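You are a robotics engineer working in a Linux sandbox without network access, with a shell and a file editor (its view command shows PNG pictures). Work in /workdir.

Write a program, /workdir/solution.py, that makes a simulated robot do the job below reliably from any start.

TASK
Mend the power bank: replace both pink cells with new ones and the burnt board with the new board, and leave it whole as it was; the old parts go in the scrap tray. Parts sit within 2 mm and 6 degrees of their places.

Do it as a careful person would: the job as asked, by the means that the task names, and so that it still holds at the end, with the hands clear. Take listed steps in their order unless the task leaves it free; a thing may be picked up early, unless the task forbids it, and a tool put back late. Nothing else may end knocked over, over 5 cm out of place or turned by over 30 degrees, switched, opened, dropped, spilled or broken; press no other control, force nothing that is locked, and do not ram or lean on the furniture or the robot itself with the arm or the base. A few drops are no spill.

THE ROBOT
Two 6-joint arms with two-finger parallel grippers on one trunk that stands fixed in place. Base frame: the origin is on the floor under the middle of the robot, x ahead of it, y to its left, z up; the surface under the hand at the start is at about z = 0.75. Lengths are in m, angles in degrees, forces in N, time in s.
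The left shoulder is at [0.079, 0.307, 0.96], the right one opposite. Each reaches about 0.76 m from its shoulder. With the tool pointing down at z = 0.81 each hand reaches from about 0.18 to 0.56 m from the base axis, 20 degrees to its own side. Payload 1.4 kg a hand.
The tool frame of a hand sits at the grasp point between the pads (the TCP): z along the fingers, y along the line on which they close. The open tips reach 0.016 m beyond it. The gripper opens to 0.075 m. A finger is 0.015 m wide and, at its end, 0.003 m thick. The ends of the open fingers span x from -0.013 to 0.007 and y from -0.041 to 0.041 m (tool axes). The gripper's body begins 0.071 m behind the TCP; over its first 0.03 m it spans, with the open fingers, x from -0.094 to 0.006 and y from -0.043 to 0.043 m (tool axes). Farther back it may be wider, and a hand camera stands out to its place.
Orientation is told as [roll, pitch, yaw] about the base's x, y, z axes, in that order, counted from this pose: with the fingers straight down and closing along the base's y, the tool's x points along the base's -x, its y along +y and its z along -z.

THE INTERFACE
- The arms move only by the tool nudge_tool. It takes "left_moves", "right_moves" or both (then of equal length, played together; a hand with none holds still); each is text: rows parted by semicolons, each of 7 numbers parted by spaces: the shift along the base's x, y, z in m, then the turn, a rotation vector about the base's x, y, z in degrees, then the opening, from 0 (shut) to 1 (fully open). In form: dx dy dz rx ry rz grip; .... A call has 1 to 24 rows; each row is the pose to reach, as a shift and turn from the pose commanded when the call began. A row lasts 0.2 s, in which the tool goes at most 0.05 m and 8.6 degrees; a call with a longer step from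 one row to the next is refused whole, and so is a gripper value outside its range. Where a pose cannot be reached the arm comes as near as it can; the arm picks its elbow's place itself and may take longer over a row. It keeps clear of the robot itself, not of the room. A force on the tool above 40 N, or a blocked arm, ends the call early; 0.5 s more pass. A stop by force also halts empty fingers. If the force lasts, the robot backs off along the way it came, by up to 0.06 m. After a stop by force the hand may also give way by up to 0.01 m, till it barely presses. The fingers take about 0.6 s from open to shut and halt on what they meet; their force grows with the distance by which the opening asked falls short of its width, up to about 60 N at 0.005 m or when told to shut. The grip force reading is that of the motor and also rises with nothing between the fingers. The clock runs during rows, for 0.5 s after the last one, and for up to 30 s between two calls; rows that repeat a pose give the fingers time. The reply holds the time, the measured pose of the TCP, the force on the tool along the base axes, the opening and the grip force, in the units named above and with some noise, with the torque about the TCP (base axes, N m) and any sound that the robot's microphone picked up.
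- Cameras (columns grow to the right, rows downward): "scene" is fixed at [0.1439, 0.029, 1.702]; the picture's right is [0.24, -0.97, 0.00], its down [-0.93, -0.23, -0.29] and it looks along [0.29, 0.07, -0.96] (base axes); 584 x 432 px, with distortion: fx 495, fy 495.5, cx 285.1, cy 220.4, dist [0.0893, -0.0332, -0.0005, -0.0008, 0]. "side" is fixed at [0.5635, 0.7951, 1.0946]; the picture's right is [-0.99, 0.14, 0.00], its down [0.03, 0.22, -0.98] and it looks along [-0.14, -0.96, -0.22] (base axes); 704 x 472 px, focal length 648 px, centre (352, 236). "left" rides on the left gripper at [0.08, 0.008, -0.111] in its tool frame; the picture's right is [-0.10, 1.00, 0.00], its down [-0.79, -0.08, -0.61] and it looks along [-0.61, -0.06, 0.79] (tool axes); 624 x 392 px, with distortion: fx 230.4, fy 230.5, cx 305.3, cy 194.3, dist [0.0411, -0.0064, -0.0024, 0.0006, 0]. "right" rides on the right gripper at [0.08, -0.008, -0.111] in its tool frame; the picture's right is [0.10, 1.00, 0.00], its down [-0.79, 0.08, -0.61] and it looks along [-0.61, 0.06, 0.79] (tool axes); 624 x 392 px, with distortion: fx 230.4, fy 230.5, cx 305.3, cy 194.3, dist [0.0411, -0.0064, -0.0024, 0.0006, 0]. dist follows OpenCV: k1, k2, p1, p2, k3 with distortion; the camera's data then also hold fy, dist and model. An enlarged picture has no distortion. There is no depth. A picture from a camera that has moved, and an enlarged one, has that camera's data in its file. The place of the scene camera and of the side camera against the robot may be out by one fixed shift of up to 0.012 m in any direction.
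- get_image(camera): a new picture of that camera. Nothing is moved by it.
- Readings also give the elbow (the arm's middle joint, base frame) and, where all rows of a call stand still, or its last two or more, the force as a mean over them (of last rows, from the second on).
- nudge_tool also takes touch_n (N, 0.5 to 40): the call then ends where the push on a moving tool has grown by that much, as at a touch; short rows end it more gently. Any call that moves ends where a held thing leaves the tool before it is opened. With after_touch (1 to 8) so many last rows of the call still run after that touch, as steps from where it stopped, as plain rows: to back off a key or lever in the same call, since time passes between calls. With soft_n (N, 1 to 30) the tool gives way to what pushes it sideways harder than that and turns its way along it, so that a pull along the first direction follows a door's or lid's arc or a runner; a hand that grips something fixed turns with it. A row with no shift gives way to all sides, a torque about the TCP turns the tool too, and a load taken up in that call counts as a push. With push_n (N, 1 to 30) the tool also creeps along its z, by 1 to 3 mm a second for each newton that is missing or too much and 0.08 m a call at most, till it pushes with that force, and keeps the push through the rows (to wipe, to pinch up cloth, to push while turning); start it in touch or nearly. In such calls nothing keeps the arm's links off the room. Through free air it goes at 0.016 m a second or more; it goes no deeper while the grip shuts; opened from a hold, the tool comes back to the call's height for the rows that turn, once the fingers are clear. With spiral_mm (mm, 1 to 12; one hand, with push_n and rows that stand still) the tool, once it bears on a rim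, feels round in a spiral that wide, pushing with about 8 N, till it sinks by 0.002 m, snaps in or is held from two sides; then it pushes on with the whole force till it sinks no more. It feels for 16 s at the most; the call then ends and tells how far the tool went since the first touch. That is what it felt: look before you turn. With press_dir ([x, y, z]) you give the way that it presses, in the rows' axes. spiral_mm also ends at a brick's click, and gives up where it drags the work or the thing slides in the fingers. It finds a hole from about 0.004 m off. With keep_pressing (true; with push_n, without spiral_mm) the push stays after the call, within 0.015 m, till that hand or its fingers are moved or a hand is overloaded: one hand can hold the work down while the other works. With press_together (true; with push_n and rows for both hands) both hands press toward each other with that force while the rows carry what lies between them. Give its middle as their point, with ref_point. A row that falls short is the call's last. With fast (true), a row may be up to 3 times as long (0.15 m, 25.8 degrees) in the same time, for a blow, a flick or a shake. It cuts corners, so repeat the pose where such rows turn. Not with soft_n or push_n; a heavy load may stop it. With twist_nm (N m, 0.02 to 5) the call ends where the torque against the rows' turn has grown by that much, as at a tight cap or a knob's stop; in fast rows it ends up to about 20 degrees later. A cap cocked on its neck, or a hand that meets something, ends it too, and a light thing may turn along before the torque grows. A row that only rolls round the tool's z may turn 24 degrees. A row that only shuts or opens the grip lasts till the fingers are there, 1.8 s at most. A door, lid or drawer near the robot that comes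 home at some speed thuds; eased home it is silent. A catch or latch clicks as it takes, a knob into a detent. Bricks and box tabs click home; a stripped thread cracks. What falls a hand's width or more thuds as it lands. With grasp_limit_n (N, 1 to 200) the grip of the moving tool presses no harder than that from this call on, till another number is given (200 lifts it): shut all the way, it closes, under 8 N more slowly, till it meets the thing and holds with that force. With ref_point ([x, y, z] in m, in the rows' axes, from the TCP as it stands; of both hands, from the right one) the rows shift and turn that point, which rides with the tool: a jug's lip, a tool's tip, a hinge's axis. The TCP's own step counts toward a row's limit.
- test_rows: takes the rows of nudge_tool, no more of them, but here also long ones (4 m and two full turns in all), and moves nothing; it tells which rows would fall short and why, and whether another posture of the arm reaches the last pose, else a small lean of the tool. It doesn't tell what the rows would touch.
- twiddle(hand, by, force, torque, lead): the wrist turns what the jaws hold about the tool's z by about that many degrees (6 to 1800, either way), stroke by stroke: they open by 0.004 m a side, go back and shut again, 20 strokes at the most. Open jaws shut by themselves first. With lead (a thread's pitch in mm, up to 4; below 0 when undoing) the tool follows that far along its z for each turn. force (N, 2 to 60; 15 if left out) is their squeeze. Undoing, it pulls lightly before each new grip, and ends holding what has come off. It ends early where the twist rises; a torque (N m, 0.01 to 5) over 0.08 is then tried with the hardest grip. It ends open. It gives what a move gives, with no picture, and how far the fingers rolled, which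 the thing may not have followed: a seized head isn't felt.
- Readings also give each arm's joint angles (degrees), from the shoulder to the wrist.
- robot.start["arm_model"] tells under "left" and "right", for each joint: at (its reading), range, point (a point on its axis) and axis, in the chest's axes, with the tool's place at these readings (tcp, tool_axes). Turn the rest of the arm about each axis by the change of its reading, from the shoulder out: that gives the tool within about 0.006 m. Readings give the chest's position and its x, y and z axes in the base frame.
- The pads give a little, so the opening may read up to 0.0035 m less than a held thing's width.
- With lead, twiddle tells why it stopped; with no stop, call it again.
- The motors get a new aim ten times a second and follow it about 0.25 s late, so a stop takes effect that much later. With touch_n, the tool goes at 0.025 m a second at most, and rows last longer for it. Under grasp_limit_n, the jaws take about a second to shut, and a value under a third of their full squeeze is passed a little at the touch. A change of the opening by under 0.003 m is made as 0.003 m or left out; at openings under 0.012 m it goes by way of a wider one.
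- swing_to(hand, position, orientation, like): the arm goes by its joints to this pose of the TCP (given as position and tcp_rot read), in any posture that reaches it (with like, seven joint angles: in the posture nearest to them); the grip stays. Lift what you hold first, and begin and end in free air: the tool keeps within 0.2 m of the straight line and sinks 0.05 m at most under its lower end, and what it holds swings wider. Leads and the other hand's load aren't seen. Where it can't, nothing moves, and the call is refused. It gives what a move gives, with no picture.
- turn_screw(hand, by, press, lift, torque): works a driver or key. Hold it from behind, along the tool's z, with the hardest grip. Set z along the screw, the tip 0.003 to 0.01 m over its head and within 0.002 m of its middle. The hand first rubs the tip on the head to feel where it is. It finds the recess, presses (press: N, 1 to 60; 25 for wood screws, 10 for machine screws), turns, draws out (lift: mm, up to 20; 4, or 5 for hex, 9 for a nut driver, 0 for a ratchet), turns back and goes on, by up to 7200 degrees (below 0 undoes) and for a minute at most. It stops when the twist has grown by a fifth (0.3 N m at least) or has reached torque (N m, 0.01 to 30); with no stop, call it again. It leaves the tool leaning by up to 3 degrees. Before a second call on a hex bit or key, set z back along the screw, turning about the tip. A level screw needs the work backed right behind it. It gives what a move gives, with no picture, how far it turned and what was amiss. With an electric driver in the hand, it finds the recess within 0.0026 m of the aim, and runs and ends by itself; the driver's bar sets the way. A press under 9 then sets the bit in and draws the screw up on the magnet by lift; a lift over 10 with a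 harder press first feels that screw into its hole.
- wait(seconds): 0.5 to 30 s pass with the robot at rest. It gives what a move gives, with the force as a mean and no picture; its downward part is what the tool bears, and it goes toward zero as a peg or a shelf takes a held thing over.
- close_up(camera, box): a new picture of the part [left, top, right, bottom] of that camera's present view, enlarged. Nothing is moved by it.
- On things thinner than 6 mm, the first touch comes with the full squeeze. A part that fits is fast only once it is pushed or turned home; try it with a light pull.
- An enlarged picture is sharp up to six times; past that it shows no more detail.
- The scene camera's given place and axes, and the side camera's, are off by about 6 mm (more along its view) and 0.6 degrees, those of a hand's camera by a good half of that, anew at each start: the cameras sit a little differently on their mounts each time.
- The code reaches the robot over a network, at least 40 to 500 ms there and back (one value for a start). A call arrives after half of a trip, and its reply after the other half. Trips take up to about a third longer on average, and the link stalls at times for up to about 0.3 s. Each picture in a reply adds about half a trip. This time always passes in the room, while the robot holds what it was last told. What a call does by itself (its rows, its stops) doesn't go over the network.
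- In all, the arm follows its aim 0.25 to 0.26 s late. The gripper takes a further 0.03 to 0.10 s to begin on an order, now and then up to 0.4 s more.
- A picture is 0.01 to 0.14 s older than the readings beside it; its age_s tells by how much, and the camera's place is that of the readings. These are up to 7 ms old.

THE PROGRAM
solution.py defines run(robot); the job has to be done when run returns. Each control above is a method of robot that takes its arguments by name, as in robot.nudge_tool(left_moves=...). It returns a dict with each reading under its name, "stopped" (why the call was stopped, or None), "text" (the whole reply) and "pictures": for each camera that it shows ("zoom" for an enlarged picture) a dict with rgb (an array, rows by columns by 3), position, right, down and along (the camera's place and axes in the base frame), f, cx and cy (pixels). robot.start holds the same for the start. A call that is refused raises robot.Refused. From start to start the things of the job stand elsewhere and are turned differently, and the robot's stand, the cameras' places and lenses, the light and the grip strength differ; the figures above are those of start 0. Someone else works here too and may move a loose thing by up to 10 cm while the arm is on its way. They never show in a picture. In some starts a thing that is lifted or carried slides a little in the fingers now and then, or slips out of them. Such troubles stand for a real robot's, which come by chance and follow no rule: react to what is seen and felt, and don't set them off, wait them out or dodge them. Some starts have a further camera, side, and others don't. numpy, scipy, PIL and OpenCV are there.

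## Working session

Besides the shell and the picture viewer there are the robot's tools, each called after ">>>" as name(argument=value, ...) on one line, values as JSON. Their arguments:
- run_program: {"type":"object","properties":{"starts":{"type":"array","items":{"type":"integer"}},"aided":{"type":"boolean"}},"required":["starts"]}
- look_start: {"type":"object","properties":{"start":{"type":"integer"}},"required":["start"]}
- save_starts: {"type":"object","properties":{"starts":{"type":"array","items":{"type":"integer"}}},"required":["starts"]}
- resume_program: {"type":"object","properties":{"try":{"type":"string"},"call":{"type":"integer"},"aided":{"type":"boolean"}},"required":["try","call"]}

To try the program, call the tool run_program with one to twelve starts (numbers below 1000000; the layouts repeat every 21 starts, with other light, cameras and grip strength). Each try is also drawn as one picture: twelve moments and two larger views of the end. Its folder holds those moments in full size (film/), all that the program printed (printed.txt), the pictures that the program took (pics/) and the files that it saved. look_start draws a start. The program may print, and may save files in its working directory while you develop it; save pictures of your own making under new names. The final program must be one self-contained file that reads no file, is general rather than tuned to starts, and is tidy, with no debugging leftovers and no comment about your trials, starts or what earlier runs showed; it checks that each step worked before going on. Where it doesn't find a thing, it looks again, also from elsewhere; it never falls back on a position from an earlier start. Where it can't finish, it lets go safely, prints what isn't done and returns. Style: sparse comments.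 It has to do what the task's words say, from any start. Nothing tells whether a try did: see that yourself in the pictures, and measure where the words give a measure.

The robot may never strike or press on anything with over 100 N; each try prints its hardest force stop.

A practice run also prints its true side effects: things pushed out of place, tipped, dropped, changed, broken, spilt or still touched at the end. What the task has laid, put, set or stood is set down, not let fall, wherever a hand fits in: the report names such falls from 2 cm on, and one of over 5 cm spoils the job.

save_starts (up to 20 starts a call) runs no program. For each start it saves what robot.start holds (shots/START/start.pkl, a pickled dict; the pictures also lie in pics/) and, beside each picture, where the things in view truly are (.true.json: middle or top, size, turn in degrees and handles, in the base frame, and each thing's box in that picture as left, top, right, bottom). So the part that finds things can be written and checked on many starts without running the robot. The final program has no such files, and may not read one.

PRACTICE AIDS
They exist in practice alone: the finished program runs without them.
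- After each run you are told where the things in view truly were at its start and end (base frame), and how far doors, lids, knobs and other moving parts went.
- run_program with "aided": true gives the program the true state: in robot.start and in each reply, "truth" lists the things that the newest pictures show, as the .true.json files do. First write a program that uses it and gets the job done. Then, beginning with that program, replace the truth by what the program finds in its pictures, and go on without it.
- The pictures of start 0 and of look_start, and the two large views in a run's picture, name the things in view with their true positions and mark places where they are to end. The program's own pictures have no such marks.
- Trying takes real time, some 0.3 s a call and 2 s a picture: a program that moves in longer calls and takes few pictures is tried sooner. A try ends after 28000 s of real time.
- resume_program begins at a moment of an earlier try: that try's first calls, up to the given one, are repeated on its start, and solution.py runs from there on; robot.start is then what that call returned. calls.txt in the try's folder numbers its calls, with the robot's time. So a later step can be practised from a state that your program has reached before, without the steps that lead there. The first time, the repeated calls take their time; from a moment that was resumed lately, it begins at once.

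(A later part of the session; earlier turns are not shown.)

```bash
cd /workdir && cat src/g_room.py src/h_plan.py
```

```text
# ---------------------------------------------------------------- room to move

BENCH, STEP = ((0.1, 0.9), (-0.64, 0.64)), 4 * MM
MAT, WHITE, OTHER, UNSEEN = range(4)
CHEST = block((-150, 172), (-400, 400), (800, 898))
# Balls that fill the hand: x, y, z, radius and the gap each likes to keep, in mm. A finger's y counts from its pad.
FINGER = np.array([(-1, 1.5, 12, 4, 5), (-1, 2.5, 3, 5.5, 5), (-12, 2.5, 4, 5.5, 5), (-2, 3.5, -10, 7, 6),
                   (-23, 3.5, -8, 7, 6), (-5, 6, -26, 10, 8), (-33, 6, -22, 10, 8), (-8, 10, -44, 13, 12),
                   (-45, 10, -36, 13, 12), (-10, 11, -60, 14, 15), (-45, 11, -58, 14, 15), (-78, 11, -56, 14, 15)])
PALM = np.array([(x, y, -84, 21, 20) for x in (-76, -44, -12) for y in (-30, 0, 30)]
                + [(-40, 0, -120, 32, 20), (-44, 0, -166, 45, 20), (20, 0, -105, 18, 20), (52, 0, -110, 18, 20),
                   (90, 0, -119, 25, 20)])
FINGERS = 2 * len(FINGER)


def balls(arm, q, opening):
    """Centres, radii and wanted gaps of the balls that fill an arm, for each posture."""
    T, places, axes = links(arm.hand, q)
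    finger = FINGER + (0, opening / 2, 0, 0, 0)
    own = np.vstack([finger, finger * (1, -1, 1, 1, 1), PALM]) * MM
    wrist = [places[..., 4, :] + side * 0.05 * axes[..., 4, :] for side in (1, -1)]
    limbs = [places[..., i, :] * (1 - t) + places[..., i + 1, :] * t for i in (1, 2) for t in (0.4, 0.6, 0.8, 1.0)]
    centres = np.concatenate([apply(T, own[:, :3]), np.stack(wrist + limbs, -2)], -2) + arm.offset
    return centres, np.r_[own[:, 3], [0.035] * 2, [0.045] * 8], np.r_[own[:, 4], [0.02] * 10]


def squeeze(gaps, wanted):
    """Cost of the tightest gap: 0 with room to spare, 4 at a touch, and 2 more for each mm of overlap."""
    return (4 * ramp(gaps / wanted, 1, 0) ** 2 + 2 * np.maximum(0, -gaps) / MM).max(-1)


def clash(first, second):
    """Cost of nearness for each posture of one arm's balls against each of another's."""
    (A, a, wanted_a), (B, b, wanted_b) = first, second
    square = (A * A).sum(-1)[:, None, :, None] + (B * B).sum(-1)[:, None, :] - 2 * (A[:, None] @ B.transpose(0, 2, 1))
    wanted = wanted_a[:, None] + wanted_b
    gaps = np.sqrt(np.maximum(square, 0)) - a[:, None] - b - ramp(wanted, 0.012, 0.04) * 0.016
    return squeeze(gaps.reshape(len(A), len(B), -1), wanted.ravel() * 0.6)


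def wide(mask, width):
    """The parts of a mask that are at least so wide."""
    disc = cv2.getStructuringElement(cv2.MORPH_ELLIPSE, (round(width / STEP) | 1,) * 2)
    return cv2.morphologyEx(mask.astype(np.uint8), cv2.MORPH_OPEN, disc) > 0


def signed_gap(mask):
    inside, outside = (cv2.distanceTransform(m.astype(np.uint8), cv2.DIST_L2, 5) for m in (mask, ~mask))
    return np.clip(outside - inside, -200, 200) * STEP


def hull_of(mask):
    filled = np.zeros(mask.shape, np.uint8)
    return cv2.fillConvexPoly(filled, cv2.convexHull(np.argwhere(mask)[:, ::-1].astype(np.int32)), 1) > 0


def covered(view, corners):
    """The pixels of a view that a convex body covers."""
    mask = np.zeros(view.size[::-1], np.uint8)
    ahead = corners[(corners - view.eye) @ view.T[:3, 2] > 0.01]
    if len(ahead) > 2:
        cv2.fillConvexPoly(mask, cv2.convexHull(np.clip(view.project(ahead), -9000, 9000).round().astype(np.int32)), 1)
    return mask > 0


class Room:
    """The bench as the cameras show it: bare mat, clutter, what lies beyond, and the tall bottle."""

    def __init__(self, sight):
        self.sight = sight
        self.ground = grid(*BENCH, TABLE, STEP)
        self.bare = self.brink = self.bottle = None
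        self.charts, self.layers, self.shunned, self.blocked = [], [], [], []

    def chart(self, camera):
        """Take an overview and label what it shows. The scene camera's comes first."""
        view = self.sight.overview(camera)
        r, b, light = np.moveaxis(tones(cv2.GaussianBlur(view.rgb, (0, 0), 1.3)) - view.mat, -1, 0)
        labels = np.full(r.shape, OTHER, np.uint8)
        labels[HUES["white"](r, b, light) > 0.5] = WHITE
        shade = np.clip(-light, 0, 1)
        labels[(np.hypot(r + 0.02 * shade, b - 0.03 * shade) < 0.075) & (light > -1.1) & (light < 0.45)] = MAT
        for arm in self.sight.arms.values():
            if view.camera == arm.hand:
                for solid in finger_shape(round(arm.width)).at(arm.T)[:-1]:
                    labels[covered(view, np.vstack([solid.corners + 4 * MM * d for d in np.r_[np.eye(3), -np.eye(3)]]))] = UNSEEN
                continue
            for centre, radius in zip(*balls(arm, arm.q, arm.width)[:2]):
                if view.shows(centre, -200):
                    size = (radius + 0.02) * view.f[0] / ((centre - view.eye) @ view.T[:3, 2])
                    cv2.circle(labels, tuple(int(v) for v in view.project(centre)), int(size), UNSEEN, -1)
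        self.charts.append((view, labels))
        return view

    def discount_things(self):
        """Things that are tracked may move, so the charts show bare mat in their places."""
        for (view, labels), (thing, T) in itertools.product(self.charts, self.lying([])):
            box = block(*np.c_[thing.shape.low / MM - 6, thing.shape.high / MM + (6, 6, 0)])
            labels[covered(self.sight.place(view), apply(T, box.corners)) & (labels != UNSEEN)] = MAT

    def labelled(self, height):
        """For each overview: what it shows behind each place at a height over the bench."""
        P = self.ground + height * UP
        layers = []
        for view, labels in self.charts:
            u = np.clip(self.sight.place(view).project(P).round().astype(int), 0, view.size - 1)
            seen = view.shows(P) & ~CHEST.hides(view.eye, P.reshape(-1, 3)).reshape(P.shape[:2])
            layers.append(np.where(seen, labels[u[..., 1], u[..., 0]], UNSEEN))
        return np.array(layers)

    def refresh(self):
        """Lay the labels onto the bench, by the latest knowledge of the cameras."""
        def open_mat(labels):
            return wide(~wide(labels != MAT, 0.012), 0.028)

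        layers = self.labelled(0)
        seen = layers != UNSEEN
        bare = np.array([open_mat(labels) for labels in layers])
        regions, _ = ndimage.label(np.where(seen[0], bare[0], bare.any(0)) | (bare.sum(0) > 2))
        if not regions.any():
            raise Trouble("the bench is not to be seen")
        mat = regions == 1 + np.bincount(regions.ravel())[1:].argmax()
        bench = hull_of(mat)
        aisle = hull_of(mat | ((self.ground[..., 0] < 0.17) & (np.abs(self.ground[..., 1]) < 0.4)))
        plates = 2 * sum(wide(~wide(labels != WHITE, 0.03), 0.04) for labels in layers) >= seen.sum(0)
        seen_through = sum(wide(labels == MAT, 0.02) for labels in self.labelled(0.055))
        doubtful = ~mat & ~plates & (bench | ~aisle) & (seen_through < 2)
        bulky = ndimage.binary_dilation(wide(doubtful, 0.085), iterations=6, mask=wide(doubtful, 0.03))
        self.layers = [(signed_gap(bench & ~mat & seen.any(0)), 0.006, 0.3), (signed_gap(bulky) - 5 * MM, 0.072, 0.6),
                       (signed_gap(~aisle) + 0.02, 0.17, 0.06)]
        self.bare, self.brink = -signed_gap(mat), -signed_gap(bench)
        votes = sum(ndimage.gaussian_filter(bottle_votes(view, self.ground), 3) for view, _ in self.charts)
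        votes = votes * (self.bare < 0.02) * (self.ground[..., 0] > 0.2)
        self.bottle = self.ground.reshape(-1, 3)[votes.argmax()] if votes.max() > 0.15 else None

    def at(self, layer, P):
        index = np.moveaxis((P[..., :2] - self.ground[0, 0, :2]) / STEP, -1, 0)
        return ndimage.map_coordinates(layer, index, order=1, mode="nearest")

    def lying(self, skip):
        """The things on the bench, with the poses at which they were last known."""
        return [(thing, self.sight.where(thing)) for thing in self.sight.things if not (thing.arm or thing.seat or thing in skip)]

    def boxes(self, skip):
        """Pose, corners and top of each box that the things on the bench fill."""
        return [(T, low, high, T[2, 3] + high[2]) for thing, T in self.lying(skip) for low, high in thing.shape.bulk]

    def crowding(self, P, radius, wanted, skip=(), extra=()):
        """Cost of each set of balls against the bench and all that stands on it."""
        bottom = P[..., 2] - radius
        cost = squeeze(bottom - TABLE, np.where(radius > 0.015, wanted, 0.5 * MM))
        cost += squeeze(CHEST.distance(P) - radius, wanted)
        low = (bottom < TABLE + 0.1).reshape(-1, len(radius)).any(0)
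        if low.any():
            Q = P[..., low, :]
            cost += np.max([0 * cost] + [squeeze(column_gap(outline_gap(Q, *box), Q[..., 2] - top) - radius[low], wanted[low])
                                         for *box, top in itertools.chain(self.boxes(skip), extra)], axis=0)
        for layer, height, weight in self.layers:
            cost += weight * squeeze(column_gap(self.at(layer, P), P[..., 2] - TABLE - height) - radius, wanted)
        if self.bottle is not None:
            level = np.linalg.norm(P[..., :2] - self.bottle[:2], axis=-1)
            gaps = np.minimum(column_gap(level - 0.055, P[..., 2] - 1.02), column_gap(level - 0.03, P[..., 2] - 1.07))
            cost += 2 * squeeze(gaps - radius, 0.03)
        return cost

    def cost(self, arm, T, opening, skip=(), extra=()):
        """How awkward each of these tool poses is for an arm, leaving the other arm aside."""
        poses = T.reshape(-1, 4, 4)
        q = arm.posture(poses)
        cost = posture_cost(q - arm.error)
        for who, failed in self.shunned:
            cost += 8 * (who is arm) * ramp(np.linalg.norm((poses - failed) / (0.25, 0.25, 0.25, 0.02), axis=(1, 2)), 1.5, 0.5)
        fair = np.flatnonzero(cost < 60)
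        for some in np.array_split(fair, 1 + len(fair) // 2000):
            if len(some):
                cost[some] += self.crowding(*balls(arm, q[some], opening), skip, extra)
        return cost.reshape(T.shape[:-2])

    def leaning(self, arm, T, newtons, extra=()):
        """Cost of bearing down on the case with shut fingers at each of these poses."""
        q = arm.joints_for(T)
        aim = q + bend(arm.hand, q, -newtons * UP)
        P, radius, _ = balls(arm, aim, 0)
        return (self.cost(arm, T, 0, [self.sight.case], extra) + (overshoot(arm.hand, q, aim) / 0.085) ** 4
                + posture_cost(aim) / 4 + squeeze(CHEST.distance(P - arm.offset) - radius, 0.01))

    def berth(self, thing, poses, wanted=0.03):
        """Cost of laying a thing at each of these poses on the mat."""
        P = apply(poses, footprint(thing.shape))
        gaps = self.at(self.bare, P)
        for other, T in self.lying([thing]):
            gaps = np.minimum(gaps, outline_gap(P, T, other.shape.low, other.shape.high))
        suspect = sum(12 * ramp(apart(poses, T), 0.09, 0.05) for T in self.blocked)
        return squeeze(gaps - 6 * MM, wanted) + squeeze(self.at(self.brink, P) - 0.015, 0.05) + suspect

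    def way(self, arm, end):
        """The postures along the freest way from where an arm stands to the posture end."""
        start, other = arm.q, next(a for a in self.sight.arms.values() if a is not arm)
        t = np.linspace(0, 1, 25)

        def paths(vias, rise):
            knots = np.array([start, *vias, end])
            spans = np.r_[0, np.cumsum(np.abs(np.diff(knots, axis=0)).max(1) + 5)]
            q = np.stack([np.interp(t * spans[-1], spans, column) for column in knots.T], -1)
            T = fk(arm.hand, q)
            T[:, 2, 3] = np.interp(t * spans[-1], spans, fk(arm.hand, knots)[:, 2, 3]) + rise * ramp(0.5 - abs(t - 0.5), 0, 0.2)
            return ik(arm.hand, T)

        def best(options):
            q = np.array([paths(*option) for option in options])
            T = arm.tool(q)
            body = balls(arm, q.reshape(-1, 6), max(arm.width, arm.opening))
            cost = self.crowding(*body) + clash(body, balls(other, other.q[None], other.width))[:, 0]
            cost = cost.reshape(len(q), -1) + 0.4 * posture_cost(q - arm.error)
            total = np.abs(np.diff(q, axis=1)).max(2).sum(1) / 150
            if arm.load:
                P = apply(T @ arm.load.in_hand, arm.load.shape.corners)
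                cost += self.crowding(P, np.zeros(P.shape[-2]), np.full(P.shape[-2], 0.015))
                total += 15 * T[..., 2, 3].max(1)
            i = (total + cost.max(1) + 3 * cost.mean(1)).argmin()
            return q[i], cost[i].max() - cost[i, [0, -1]].max(), options[i]

        high = [np.r_[q[0], PARK[1:5], q[5]] for q in (start, end)]
        path, excess, option = best([([], rise) for rise in (0, 0.02, 0.05, 0.1)] + [(high[:1], 0), (high[1:], 0), (high, 0)])
        if excess > 2:
            random = np.random.default_rng(0)
            vias = start + random.uniform(0, 1, (80, 6)) * (end - start) + random.normal(0, 14, (80, 6))
            path, excess, _ = best([option] + [([via], 0) for via in vias])
        if excess > 40:
            raise Trouble("the %s arm has no free way" % arm.hand)
        return path[1:]


# ---------------------------------------------------------------- choosing hands, grips and places

# Per kind, in mm: where the fingertips take it along x, how much that shifts with the hand turned about,
# the height of their lowest corner, the opening to come in with, and the width between the pads.
GRIPS = {"case": (47, -1, 3, 73, 57), "lid": (4, 0, 6, 75, 57), "clip": (0, 0, 7, 64, 50),
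         "cell": (0, -5, -3.2, 31, 17), "board": (-0.5, 2.5, 3.3, 56, 43)}
FALLEN_GRIPS = {CLIP_ON_SIDE: (4.7, 0, 2), CLIP_ON_BACK: (0, 0, 0.8)}
# Where to push a part home with a fingertip: x and z in mm.
PUSHES = {"lid": (0, 17.6), "clip": (0, 13.9), "cell": (-18, 9), "board": (6.5, 6)}
HOLD_N = {"lid": 18, "clip": 18, "cell": 18, "board": 23}
TILTS = np.array([-45, -40, -35, -30, -25, -18, -10, 0, 10, 20])
# A loose cell may be taken rolled, and askew (degrees) or off centre (mm).
ROLLS = np.array([0, -10, 10, -20, 20])
SLANTS = [(skew, 0) for skew in (0, -15, 15, -30, 30, -45, 45)] + [(0, -4.5), (0, 4.5)]
HOPELESS = 45


def fingertips(x, z, orientation):
    return pose((x * MM, 0, z * MM)) @ orientation @ DOWN @ pose((0, 0, -TIP * MM))


def grasps(thing):
    """Tool poses in a thing's frame, with the camera on either side, and their costs."""
    x, shift, low = FALLEN_GRIPS.get(thing.shape, GRIPS[thing.kind][:3])
    side, tilt = np.repeat([1, -1], len(TILTS)), np.tile(TILTS, 2)
    x, z = x + side * shift, low + np.maximum(-4 * np.sin(tilt * DEG), 6 * np.sin(tilt * DEG))
    cost, turns = ((tilt + 18) / 14) ** 2, turn(2, 90 - 90 * side) @ turn(1, tilt)
    if thing.kind == "case":
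        # It is gripped by its dark end, with the fingers' slanting edges off the lid; by the lid only as a last resort.
        x = x + 24 * np.tan(np.maximum(0, np.where(side > 0, -tilt, 42 + tilt)) * DEG)
        cost = np.r_[cost + ((x - 50) / 7) ** 2 + 2 * HOPELESS * (x > 62), cost + 56, cost + 60]
        x, z, turns = np.r_[x, 0 * x, 0 * x - 40], np.tile(z, 3), np.tile(turns, (3, 1, 1))
    elif thing.seat:
        # Nearer to the hand that holds the case, a harder pull does not tip it.
        x = x + {"lid": 14, "cell": 9}.get(thing.kind, 0) * min(thing.stuck, 2)
    return np.array([fingertips(*way) for way in zip(x, z, turns)]), cost


def gape(thing, skew=0.0):
    """The opening to come in with; a cell that lies askew between the fingers needs more."""
    return GRIPS[thing.kind][3] + 0.65 * abs(skew)


def ajar(thing):
    """The opening to let go with."""
    return min(gape(thing), GRIPS[thing.kind][4] + 10)


def holds():
    """Ways to lean the shut fingers on the dark end of the case, with their costs."""
    ways = [(bearing, lean, roll) for bearing in range(-90, 91, 30) for lean in (5, 15, 25, 35, 45, 55)
            for roll in (90, -90, 180, 0) if roll or lean <= 35]
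    return (np.array([fingertips(46, 27, turn(2, b) @ turn(1, lean) @ turn(2, roll)) for b, lean, roll in ways]),
            np.array([(b / 70) ** 2 + ((lean - 30) / 22) ** 2 + (abs(roll) != 90) for b, lean, roll in ways]))


def overlap(part, poses, other, T):
    """Cost of laying a part at each of these poses with another at T."""
    gaps = outline_gap(apply(poses, footprint(part.shape, 8 * MM)), T, other.shape.low, other.shape.high)
    return np.minimum(squeeze(gaps, 8 * MM) * 3.5, HOPELESS)


def reach(poses, options):
    """A quick cost of reaching a thing at each pose, with the best of these arms, their grasps and the grasps' costs."""
    return np.min([(posture_cost(arm.joints_for(poses[:, None] @ G[best])) + cost[best]).min(1)
                   for arm, G, cost, *_ in options for best in [np.argsort(cost)[:8]]], axis=0)


class Leg:
    """One carry: which arm, its grasp and the roll of a cell under it, where to, and how the other arm holds the case."""

    def __init__(self, cost, arm, grasp, roll, target, last, hold):
        self.cost, self.arm, self.grasp, self.roll = cost, arm, grasp, roll
        self.target, self.last, self.hold = target, last, hold


class Planner:
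    def __init__(self, sight, room):
        self.sight, self.room, self.case = sight, room, sight.case
        self.arms = list(sight.arms.values())
        self.holds, self.hold_costs = holds()

    def other(self, arm):
        return self.arms[arm is self.arms[0]]

    def table(self, arm, thing, poses, G, opening=None, skip=()):
        """Cost of each grasp of a thing at each of its poses."""
        return self.room.cost(arm, poses[:, None] @ G, opening or gape(thing), [thing, *skip])

    def picks(self, arm, thing, G):
        """Cost of picking a loose thing up with each grasp, and how the fingers best shift and turn it as they close."""
        T = self.sight.where(thing)
        rolls, slants = (ROLLS, SLANTS) if thing.kind == "cell" else (ROLLS[:1], SLANTS[:1])
        moves = np.array([flat(0, side * MM, 0, skew) @ turn(0, rolls) for skew, side in slants])
        skip = [self.case] if self.sight.on_case(thing, T) else []
        cost = np.vstack([self.table(arm, thing, T @ some, G, gape(thing, skew), skip)
                          + (skew / 12) ** 2 + (side / 4) ** 2 + (rolls[:, None] / 10) ** 2
                          for (skew, side), some in zip(slants, moves)])
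        return cost.min(0), moves.reshape(-1, 4, 4)[cost.argmin(0)]

    def pulls(self, arm, thing, seat, C, G):
        """Cost of pulling a part out of the case at C with each grasp, and the best hold for it."""
        holder, T = self.other(arm), C @ SEATS[seat]
        cost = self.table(arm, thing, T[None], G, skip=[self.case])[0]
        cost[(G[:, 0, 0] > 0) | (G[:, 0, 2] < -0.01)] += 2 * HOPELESS
        choice = np.zeros(len(G), int)
        fair = np.flatnonzero(cost < HOPELESS)
        rising = (T, thing.shape.low, thing.shape.high, TABLE + 0.06)
        holding = self.hold_costs + self.room.leaning(holder, C @ self.holds, HOLD_N[thing.kind], [rising]) if len(fair) else []
        some = np.argsort(holding)[:35]
        for i in fair:
            worker = balls(arm, arm.posture(np.array([shifted(T @ G[i], UP * h) for h in (0, 0.03, 0.06)])), gape(thing))
            total = holding[some] + clash(worker, balls(holder, holder.posture(C @ self.holds[some]), 0)).max(0)
            cost[i] += total.min()
            choice[i] = some[total.argmin()]
        return cost, self.holds[choice]

    def hindrance(self, thing, poses, spare):
        """Cost of a thing at each of these poses being in the way of the easiest grasp of a spare part."""
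        G, liking = grasps(spare)
        costs, rolls = (np.array(v) for v in zip(*(self.picks(arm, spare, G) for arm in self.arms)))
        i, k = np.unravel_index((costs + liking).argmin(), costs.shape)
        arm = self.arms[i]
        P, radius, wanted = balls(arm, arm.posture(self.sight.where(spare) @ rolls[i, k] @ G[k]), gape(spare))
        P, low, high = apply(np.linalg.inv(poses), P), thing.shape.low, thing.shape.high
        gaps = column_gap(outline_gap(P, np.eye(4), low, high), P[..., 2] - high[2]) - radius
        return np.minimum(squeeze(gaps, wanted), 8)

    def spots(self, thing, count, rank, wanted=0.03, pitch=0.02, yaws=24):
        """Good poses for a thing on the bare mat, with their costs; rank is a quick further cost to sift them by."""
        P = grid((0.22, 0.64), (-0.26, 0.36), TABLE + (thing.kind == "cell") * 9 * MM, pitch).reshape(-1, 3)
        P = P[self.room.at(self.room.bare, P) > min(-thing.shape.low[:2])]
        poses = flat(P[:, :1], P[:, 1:2], P[:, 2:], np.arange(0, 360, 360 / yaws)).reshape(-1, 4, 4)
        outlying = np.min([apart(poses, pose(root(hand))) for hand in HANDS], axis=0) - 0.43
        cost = self.room.berth(thing, poses, wanted) + 40 * np.maximum(0, outlying) * (thing is not self.case)
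        poses, cost = poses[cost < HOPELESS / 2], cost[cost < HOPELESS / 2]
        if not len(poses):
            raise Trouble("there is no room for the %s" % thing.name)
        for other, _ in self.room.lying([thing]):
            if other.kind in ("cell", "board") and not other.base:
                cost += self.hindrance(thing, poses, other)
        keep = np.argsort(cost + rank(poses) + np.random.default_rng(0).uniform(0, 4, len(cost)))[:count]
        return poses[keep], cost[keep]

    def push(self, part):
        """The arm, and its pose on the case, for pushing a part home with the fingertips."""
        ways = list(itertools.product(range(0, 360, 30), (0, -15, -30)))
        spots = SEATS[part.seat] @ np.array([fingertips(*PUSHES[part.kind], turn(2, b) @ turn(1, tilt)) for b, tilt in ways])
        costs = np.array([self.room.leaning(arm, self.sight.where(self.case) @ spots, 22) for arm in self.arms])
        costs += [(wrap(b) / 120) ** 2 + ((tilt + 12) / 15) ** 2 for b, tilt in ways]
        i, k = np.unravel_index(costs.argmin(), costs.shape)
        return self.arms[i], spots[k]

    def tray_poses(self, part, tray):
        """Poses for a part on the floor of the tray, their costs, and the costs of reaching them."""
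        T = self.sight.where(tray)
        P = grid((-0.032, 0.033), (-0.044, 0.045), 0.004 + (part.kind == "cell") * 9 * MM, 0.008).reshape(-1, 3)
        poses = T @ flat(P[:, :1], P[:, 1:2], P[:, 2:], np.arange(0, 360, 15)).reshape(-1, 4, 4)
        room = -outline_gap(apply(poses, footprint(part.shape)), T, tray.shape.low, tray.shape.high).max(-1) - 9 * MM
        poses, cost = poses[room > 0], squeeze(room[room > 0, None], 5 * MM)
        for other in self.sight.things:
            if other.base is tray:
                cost += overlap(part, poses, other, self.sight.where(other))
        chance = np.random.default_rng(0).uniform(0, 8, len(cost))
        some = np.argsort(cost + chance)[:600]
        G, liking = (a[::2] for a in grasps(part))
        access = np.min([(self.table(arm, part, poses[some], G, ajar(part)) + liking).min(1) for arm in self.arms], axis=0)
        best = np.argsort((cost + chance)[some] + access)[:180]
        return poses[some[best]], cost[some[best]], access[best]

    def in_tray(self, parts, tray):
        """Poses in the tray for the first of these parts, with costs that leave room for the rest."""
        options = [self.tray_poses(part, tray) for part in parts]
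        total = np.zeros([len(poses) for poses, _, _ in options], np.float32)
        for i, (poses, cost, access) in enumerate(options):
            total += np.expand_dims(cost + access * (i > 0), [k for k in range(len(parts)) if k != i])
            for j in range(i):
                table = np.array([overlap(parts[i], poses, parts[j], T) for T in options[j][0]])
                total += np.expand_dims(table, [k for k in range(len(parts)) if k not in (i, j)])
        cost = total.reshape(len(total), -1).min(1)
        return options[0][0], cost - cost.min()

    def leg(self, thing, poses, costs, seat=False, aside=False):
        """The first carry on the cheapest way to one of the poses, directly or by way of the mat."""
        self.room.refresh()
        G, liking = grasps(thing)
        if thing.kind == "cell" and not seat:
            poses, costs = (poses[:, None] @ turn(0, ROLLS[:3])).reshape(-1, 4, 4), (costs[:, None] + (0, 1, 1)).ravel()

        def finish(arm, G):
            cost = self.table(arm, thing, poses, G, ajar(thing), [self.case] if seat else []) + costs[:, None]
            # Under an upright hand with its camera at the open end, the lid hides the whole case.
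            blind = (thing.kind == "lid") * (G[:, 0, 0] < 0) * ramp(G[:, 0, 2], 0.13, 0.05)
            return cost + seat * (3 * (G[:, 0, 0] > 0) + 40 * np.maximum(0, -G[:, 0, 2]) + 30 * blind)

        firsts = []
        if thing.arm:
            firsts.append((thing.arm, inv(thing.in_hand)[None], np.zeros(1), [None], [None]))
        for arm in self.arms if not thing.arm else []:
            if thing.seat:
                cost, hold = self.pulls(arm, thing, thing.seat, self.sight.where(self.case), G)
                firsts.append((arm, G, cost + liking, [np.eye(4)] * len(G), hold))
            else:
                cost, roll = self.picks(arm, thing, G)
                firsts.append((arm, G, cost + liking, roll, [None] * len(G)))

        def cheapest(targets, onward, last):
            legs = []
            for arm, first, cost, roll, hold in firsts:
                fair = np.flatnonzero(cost <= min(cost.min() + 15, 2 * HOPELESS))
                if len(fair) and len(targets):
                    total = onward(arm, first[fair]) + cost[fair]
                    m, k = np.unravel_index(total.argmin(), total.shape)
                    legs.append(Leg(total[m, k], arm, first[fair[k]], roll[fair[k]], targets[m], last, hold[fair[k]]))
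            return legs

        legs = [] if aside else cheapest(poses, finish, True)
        if min([leg.cost for leg in legs], default=math.inf) > 12:
            seconds = [(arm, G, finish(arm, G).min(0) + liking) for arm in self.arms]
            spots, berth = self.spots(thing, 500, lambda P: reach(P, firsts) + reach(P, seconds) + 8 * apart(P, poses[0]))
            berth += 8 * apart(spots, poses[0]) + (0 if aside else 9)
            berth += np.min([(self.table(arm, thing, spots, G) + cost).min(1) for arm, G, cost in seconds], axis=0)
            legs += cheapest(spots, lambda arm, G: self.table(arm, thing, spots, G, ajar(thing)) + berth[:, None], False)
        leg = min(legs, key=lambda leg: leg.cost, default=None)
        if leg is None or leg.cost > 2 * HOPELESS:
            raise Trouble("no hand can take the %s where it has to go" % thing.name)
        return leg

    def station_cost(self, C, parts):
        """Cost of the hardest of these parts, given by seat, with the case at C."""
        return max(min((self.pulls(arm, part, seat, C, G)[0] + liking).min() for arm in self.arms)
                   for seat, part in parts.items() for G, liking in [grasps(part)])

    def station(self, parts, bearable):
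        """A better place for the case, if the parts are hard to get at where it lies."""
        self.room.refresh()
        here = self.sight.where(self.case)
        present = self.station_cost(here, parts) + HOPELESS * (tilt_of(here) > 2.5)
        if present < bearable:
            return None
        G, liking = grasps(self.case)
        carriers = [(arm, G, self.table(arm, self.case, here[None], G)[0] + liking) for arm in self.arms]

        def moving(poses):
            return reach(poses, carriers) / 2 + 10 * apart(poses, here) + 2 * (1 - poses[:, :3, 0] @ here[:3, 0])

        poses, cost = self.spots(self.case, 4000, moving, 0.015, 0.015, 36)
        cost += moving(poses)
        least = cost + np.min([
            np.mean([posture_cost(arm.joints_for(poses @ SEATS[seat] @ grasps(part)[0][5]))
                     for seat, part in parts.items()], axis=0)
            + (posture_cost(self.other(arm).joints_for(poses[:, None] @ self.holds[::5])) + self.hold_costs[::5]).min(1)
            for arm in self.arms], axis=0)
        best, tried = (present - 5, None), []
        for i in np.argsort(least):
            if len(tried) == 25 or least[i] > best[0]:
                break
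            if all(norm(gap(poses[i], T) * (1, 1, 0, 0, 0, 0.08)) > 0.025 for T in tried):
                tried.append(poses[i])
                total = cost[i] + self.station_cost(poses[i], parts)
                if total < best[0]:
                    best = total, poses[i]
        return best[1]
```

```bash
cd /workdir && cat sub.py && sed -n 72,86p src/c_vision.py && echo ... && sed -n 165,176p src/c_vision.py && echo ... && cat src/d_shapes.py && sed -n 1,16p src/e_colour.py && echo ... && sed -n 42,52p src/e_colour.py && echo ... && sed -n 74,86p src/e_colour.py
```

```text
def sub(f,a,b,n=1):
    f='/workdir/'+('' if '.' in f else 'src/')+(f if '.' in f else {'a':'a_geom','b':'b_arm','c':'c_vision','d':'d_shapes','e':'e_colour','f':'f_sight','g':'g_room','h':'h_plan','i':'i_job'}[f]+'.py')
    s=open(f).read(); assert s.count(a)>=1,(f,a); open(f,'w').write(s.replace(a,b,n))
        on = np.abs(solid.corners @ solid.planes[:, :3].T + solid.planes[:, 3]) < 0.01 * MM
        names = ["xXyYzZ"[2 * np.abs(n).argmax() + (n.sum() > 0)] if np.abs(n).max() > 0.99 else ""
                 for n in solid.planes[:, :3]]
        self.edges = []
        for pair in itertools.combinations(range(len(names)), 2):
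            ends = solid.corners[on[:, pair].all(1)] / MM
            if len(ends) < 2 or any(set(word) <= {names[i] for i in pair} for word in skip):
                continue
            planes, along = solid.planes[list(pair)], unit(ends[-1] - ends[0])
            depths = [np.linalg.norm(np.cross(solid.corners[on[:, i]] - ends[0] * MM, along), axis=1).max() for i in pair]
            line = ends[0], ends[-1], planes[:, :3].sum(0)
            self.edges.append((planes, np.array(depths), edge(*line, colour, step, weight),
                               edge(*line, LIGHT, step, -0.5 * weight)))

    def rows(self, eye, focal):
...
class Shape:
    """Outlines to fit, solids that hide, and paint: (hue, x span, y span) in mm as seen from above."""

    def __init__(self, parts, solids, paint=(), bulk=None):
        self.parts, self.solids, self.paint = parts, solids, list(paint)
        self.corners = np.vstack([solid.corners for solid in solids])
        self.low, self.high = self.corners.min(0), self.corners.max(0)
        self.bulk = [(solid.corners.min(0), solid.corners.max(0)) for solid in bulk] if bulk else [(self.low, self.high)]

    def rows(self, eye, focal):
        return np.vstack([np.zeros((0, 13))] + [r for part in self.parts for r in part.rows(eye, focal)])

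...


# ---------------------------------------------------------------- what the things look like (mm)

TABLE = 0.75
PINK, RED, GREEN = (0.8, -0.3, 0.0), (1.0, -0.5, -0.5), (-0.6, 1.0, -0.4)
YELLOW, BLUE, BROWN = (0.3, 0.7, -1.0), (-1.0, 0.0, 1.0), (0.9, 0.3, -0.8)


def both(make):
    return [make(1), make(-1)]


def span(a, b, side):
    return tuple(sorted((a * side, b * side)))


@functools.lru_cache(None)
def finger_shape(width):
    front = np.array([(4.1, 2.67, 16), (4.57, 7.57, -12.1), (4.96, 18.95, -40)])
    back = np.array([(-6.1, 0, 16), (-19.1, 0, 1.6), (-31.2, 0, -18)])
    lines, solids = [], []
    for s in (1, -1):
        def put(P):
            return (np.asarray(P, float) + (0, width / 2, 0)) * (1, s, 1)
        for i in (0, 1):
            lines.append(edge(*put(front[i:i + 2]), (0, s, 0), DARK, 1.5))
            if width > 40:
                lines.append(edge(*put(back[i:i + 2]), (0, -s, 0), DARK, 1.5, 0.5))
        lines.append(edge(*put([(4.1, 0, 16), (4.1, 1.6, 16)]), (0.7, 0, 0.7), DARK, 0.4, 2))
        for ends in (((16, -6, 2.7), (-12, -34, 7.6)), ((-12, -34, 7.6), (-62, -96, 27))):
            solids.append(Solid(put([(x, y, z) for z, rear, thick in ends for x in (5, rear) for y in (0, thick)]) * MM))
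    solids.append(block((-96, 12), (-50, 50), (-200, -68)))
    return Shape([Marks(*lines)], solids)


def cell_shape(colour, band, hue):
    drum = Drum(9, [(-31.7, 23.6, colour), (23.6, 31, RED)], [(-31.7, -1, colour), (23.6, 1, band), (31, 1, RED)])
    return Shape([drum], [rod((-31.7, 31), 8.8)], [(hue, (-31, 23), (-8, 8)), ("red", (24, 32), (-8, 8))])


def board_shape(card, hue):
    plate = block((-10.5, 10.5), (-22.5, 22.5), (0, 1.8))
    shells = both(lambda s: block((-10.7, 2.6), span(8.4, 21.2, s), (1.8, 7.8)))
    parts = [Facets(plate, card, 1.5)] + [Facets(solid, LIGHT, 1.5, skip=("z", "x")) for solid in shells]
    parts += both(lambda s: patch([(-10.7, y * s, z) for y, z in ((8.9, 2.2), (20.7, 2.2), (20.7, 6.9), (8.9, 6.9))], DARK, 1.5))
    chips = [block((3, 10), (-3.5, 3.5), (1.6, 6)), block((-11, -5), (-4, 4), (1.6, 4.5))]
    paint = [(hue, (3, 10.5), (-22, 22)), (hue, (-5, 3), (-8, 8))] + both(lambda s: ("pale", (-10, 2), span(9, 21, s)))
    return Shape(parts, [plate] + chips + shells, paint)


def case_shape():
    profile = np.array([(32.7, 2), (36.5, 2), (36.5, 17.7), (34.1, 17.7), (32.7, 15.5)])
    parts = [patch(oblong((42.6, 60.2), (-21.6, 21.6), 26.5), LIGHT, 2.0, -0.5),
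             patch([(-64.7, y, z) for y, z in ((-28.5, 0), (28.5, 0), (28.5, 8), (-28.5, 8))], DARK, 1.5, facing=(-1, 0, 0))]
    parts += both(lambda s: patch([(x, 28.5 * s, z) for x, z in ((-64.7, 0), (38, 0), (38, 8), (-64.7, 8))], DARK, 3.0, 0.7,
                                  facing=(0, s, 0)))
    solids = [block((-64.5, -62.5), (-28, 28), (0, 8)), block((-64.5, 38), (-28, 28), (0, 2)),
              prism([(38, 0), (66, 0), (66, 24), (63, 26.4), (41, 26.4), (38, 24)], (-28.5, 28.5))]
    for y in (16, -16):
        plus, minus = (prism(profile * (s, 1), (y - 6, y + 6)) for s in (1, -1))
        solids += [plus, minus, block((-64.5, 38), span(26.4, 28.3, y / 16), (0, 8))]
        parts += [Facets(plus, RED, 1.2, skip=("z",)), Facets(prism(profile[2:] * (-1, 1), (y - 6, y + 6)), LIGHT, 0.7),
                  patch(oblong((-22.5, -17.9), (y + 1, y + 4.6), 3.2), LIGHT, 1.0),
                  patch(oblong((20.6, 22.6), (y - 4.5, y + 4.5), 3.2), RED, 1.0)]
    return Shape(parts, solids, [("dark", (39, 66), (-28, 28))])


def clip_shape():
    plate, stem = block((-6.7, 6.7), (-25.1, 25.1), (12.4, 13.9)), block((-6.8, 6.8), (-5.3, 5.3), (0, 12.4))
    lips = both(lambda s: block((-6.7, 6.7), span(23.8, 25.1, s), (9.4, 12.4)))
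    return Shape([Facets(plate, YELLOW, 1.5)] + [Facets(solid, YELLOW, 1.5, skip=("Z",)) for solid in [stem] + lips],
                 [plate, stem] + lips, [("yellow", (-6.7, 6.7), (-25, 25))])


def toppled(shape, quarters, paint):
    """A shape that has fallen over by so many quarter turns about y."""
    T = turn(1, 90 * quarters)
    corners = apply(T, shape.corners)
    T = shifted(T, (-(corners[:, 0].min() + corners[:, 0].max()) / 2, 0, -corners[:, 2].min()))
    return Shape([Placed(shape, T)], shape.at(T), paint)


def lid_shape():
    body = block((-51.7, 51.7), (-28.7, 28.7), (0, 17.6))
    return Shape([Facets(body, LIGHT, shaded=True, skip=("xz", "Xz")),
                  patch([(38, -8.2, 17.6), (38, 8.2, 17.6), (48, 0, 17.6)], DARK, 1.5)],
                 [body], [("white", (-51, 51), (-28, 28))])


def tray_shape():
    walls = (both(lambda s: block(span(45.5, 50, s), (-62.5, 62.5), (0, 30)))
             + both(lambda s: block((-50, 50), span(58, 62.5, s), (0, 30))))
    body = block((-50, 50), (-62.5, 62.5), (0, 30))
    return Shape([Facets(body, RED, 3.0, skip=("xy", "xY", "Xy", "XY"))], walls, [("red", (-50, 50), (-62, 62))], walls)


CASE, CLIP, LID, TRAY = case_shape(), clip_shape(), lid_shape(), tray_shape()
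CLIP_ON_SIDE = toppled(CLIP, 1, [("yellow", (-7, 5), (-5, 5)), ("yellow", (5.5, 7), (-25, 25))])
CLIP_ON_BACK = toppled(CLIP, 2, [("yellow", (-6.7, 6.7), (-5, 5))])
CLIPS = CLIP, CLIP_ON_SIDE, CLIP_ON_BACK
OLD_CELL, NEW_CELL = cell_shape(PINK, (0, 0.3, 0.7), "pink"), cell_shape(GREEN, (-0.7, 0.7, 0), "green")
OLD_BOARD, NEW_BOARD = board_shape(BROWN, "brown"), board_shape(BLUE, "navy")
SEATS = {"lid": pose((-0.0139, 0, 0.0087)), "clip": pose((0, 0, 0.0098)), "board": pose((-0.0504, 0, 0.0087)),
         "left cell": pose((0.0002, 0.016, 0.0129)), "right cell": pose((0.0002, -0.016, 0.0129))}


# ---------------------------------------------------------------- spotting things by their colours

HUES = {
    "green": lambda r, b, light: ramp(np.minimum(-r, -b), 0.1, 0.35),
    "red": lambda r, b, light: ramp(np.minimum(r, r - b), 0.35, 0.7),
    "pink": lambda r, b, light: ramp(np.minimum(r, r + b + 0.08), 0.1, 0.22) * ramp(light, -0.2, 0.15) * ramp(r, 0.8, 0.6),
    "yellow": lambda r, b, light: ramp(-b - r, 0.25, 0.55) * ramp(r, -0.2, 0.0),
    "blue": lambda r, b, light: ramp(b - r, 0.05, 0.5) * ramp(b, -0.05, 0.15),
    "navy": lambda r, b, light: ramp(b - r, 0.05, 0.4) * ramp(b, -0.05, 0.15) * ramp(light, 0.8, 0.35),
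    "brown": lambda r, b, light: ramp(-b, 0.17, 0.35) * ramp(r, -0.1, 0.05) * ramp(light, 0.6, 0.3),
    "white": lambda r, b, light: ramp(light, 0.3, 0.6) * ramp(np.hypot(r - 0.06, b + 0.12), 0.25, 0.15),
    "pale": lambda r, b, light: ramp(light, 0.05, 0.45),
    "dark": lambda r, b, light: ramp(-light, 0.1, 0.4),
}
...


def stencil(paint, yaw, step, alone):
    """Weights that favour a hue on these patches and, with alone, its absence round them."""
    half = math.ceil((max(math.hypot(np.abs(x).max(), np.abs(y).max()) for _, x, y in paint) + 7) * MM / step)
    P = grid(*[(-half * step, (half + 0.5) * step)] * 2, 0.0, step) @ turn(2, yaw)[:3, :3] / MM
    out = np.min([np.maximum(np.abs(P[..., 0] - np.mean(x)) - np.ptp(x) / 2, np.abs(P[..., 1] - np.mean(y)) - np.ptp(y) / 2)
                  for _, x, y in paint], axis=0)
    inner, ring = ramp(out, 1, -1), ramp(np.abs(out - 4.5), 3.5, 2)
    return (inner / inner.sum() - alone * ring / ring.sum()).astype(np.float32)

...
    for hue, share in shares.items():
        image, paint = hue_at(view, hue, P), [p for p in shape.paint if p[0] == hue]
        main = hue == max(shares, key=shares.get)
        for i, yaw in enumerate(yaws):
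            match = cv2.filter2D(image, -1, stencil(paint, yaw, step, main), borderType=cv2.BORDER_CONSTANT)
            score[i] *= (np.maximum(match, 0) + (0 if main else 0.1)) ** share
    tops = np.argwhere((score == ndimage.maximum_filter(score, (9, 9, 9), mode=("wrap", "nearest", "nearest"))) & (score > 0.22))
    tops = tops[np.argsort(-score[tuple(tops.T)])[:count]]
    return [flat(*P[i, j, :2], z, yaws[k]) for k, i, j in tops]


def painted(view, shape, T):
    """How well a view bears out a shape's paint at T."""
```

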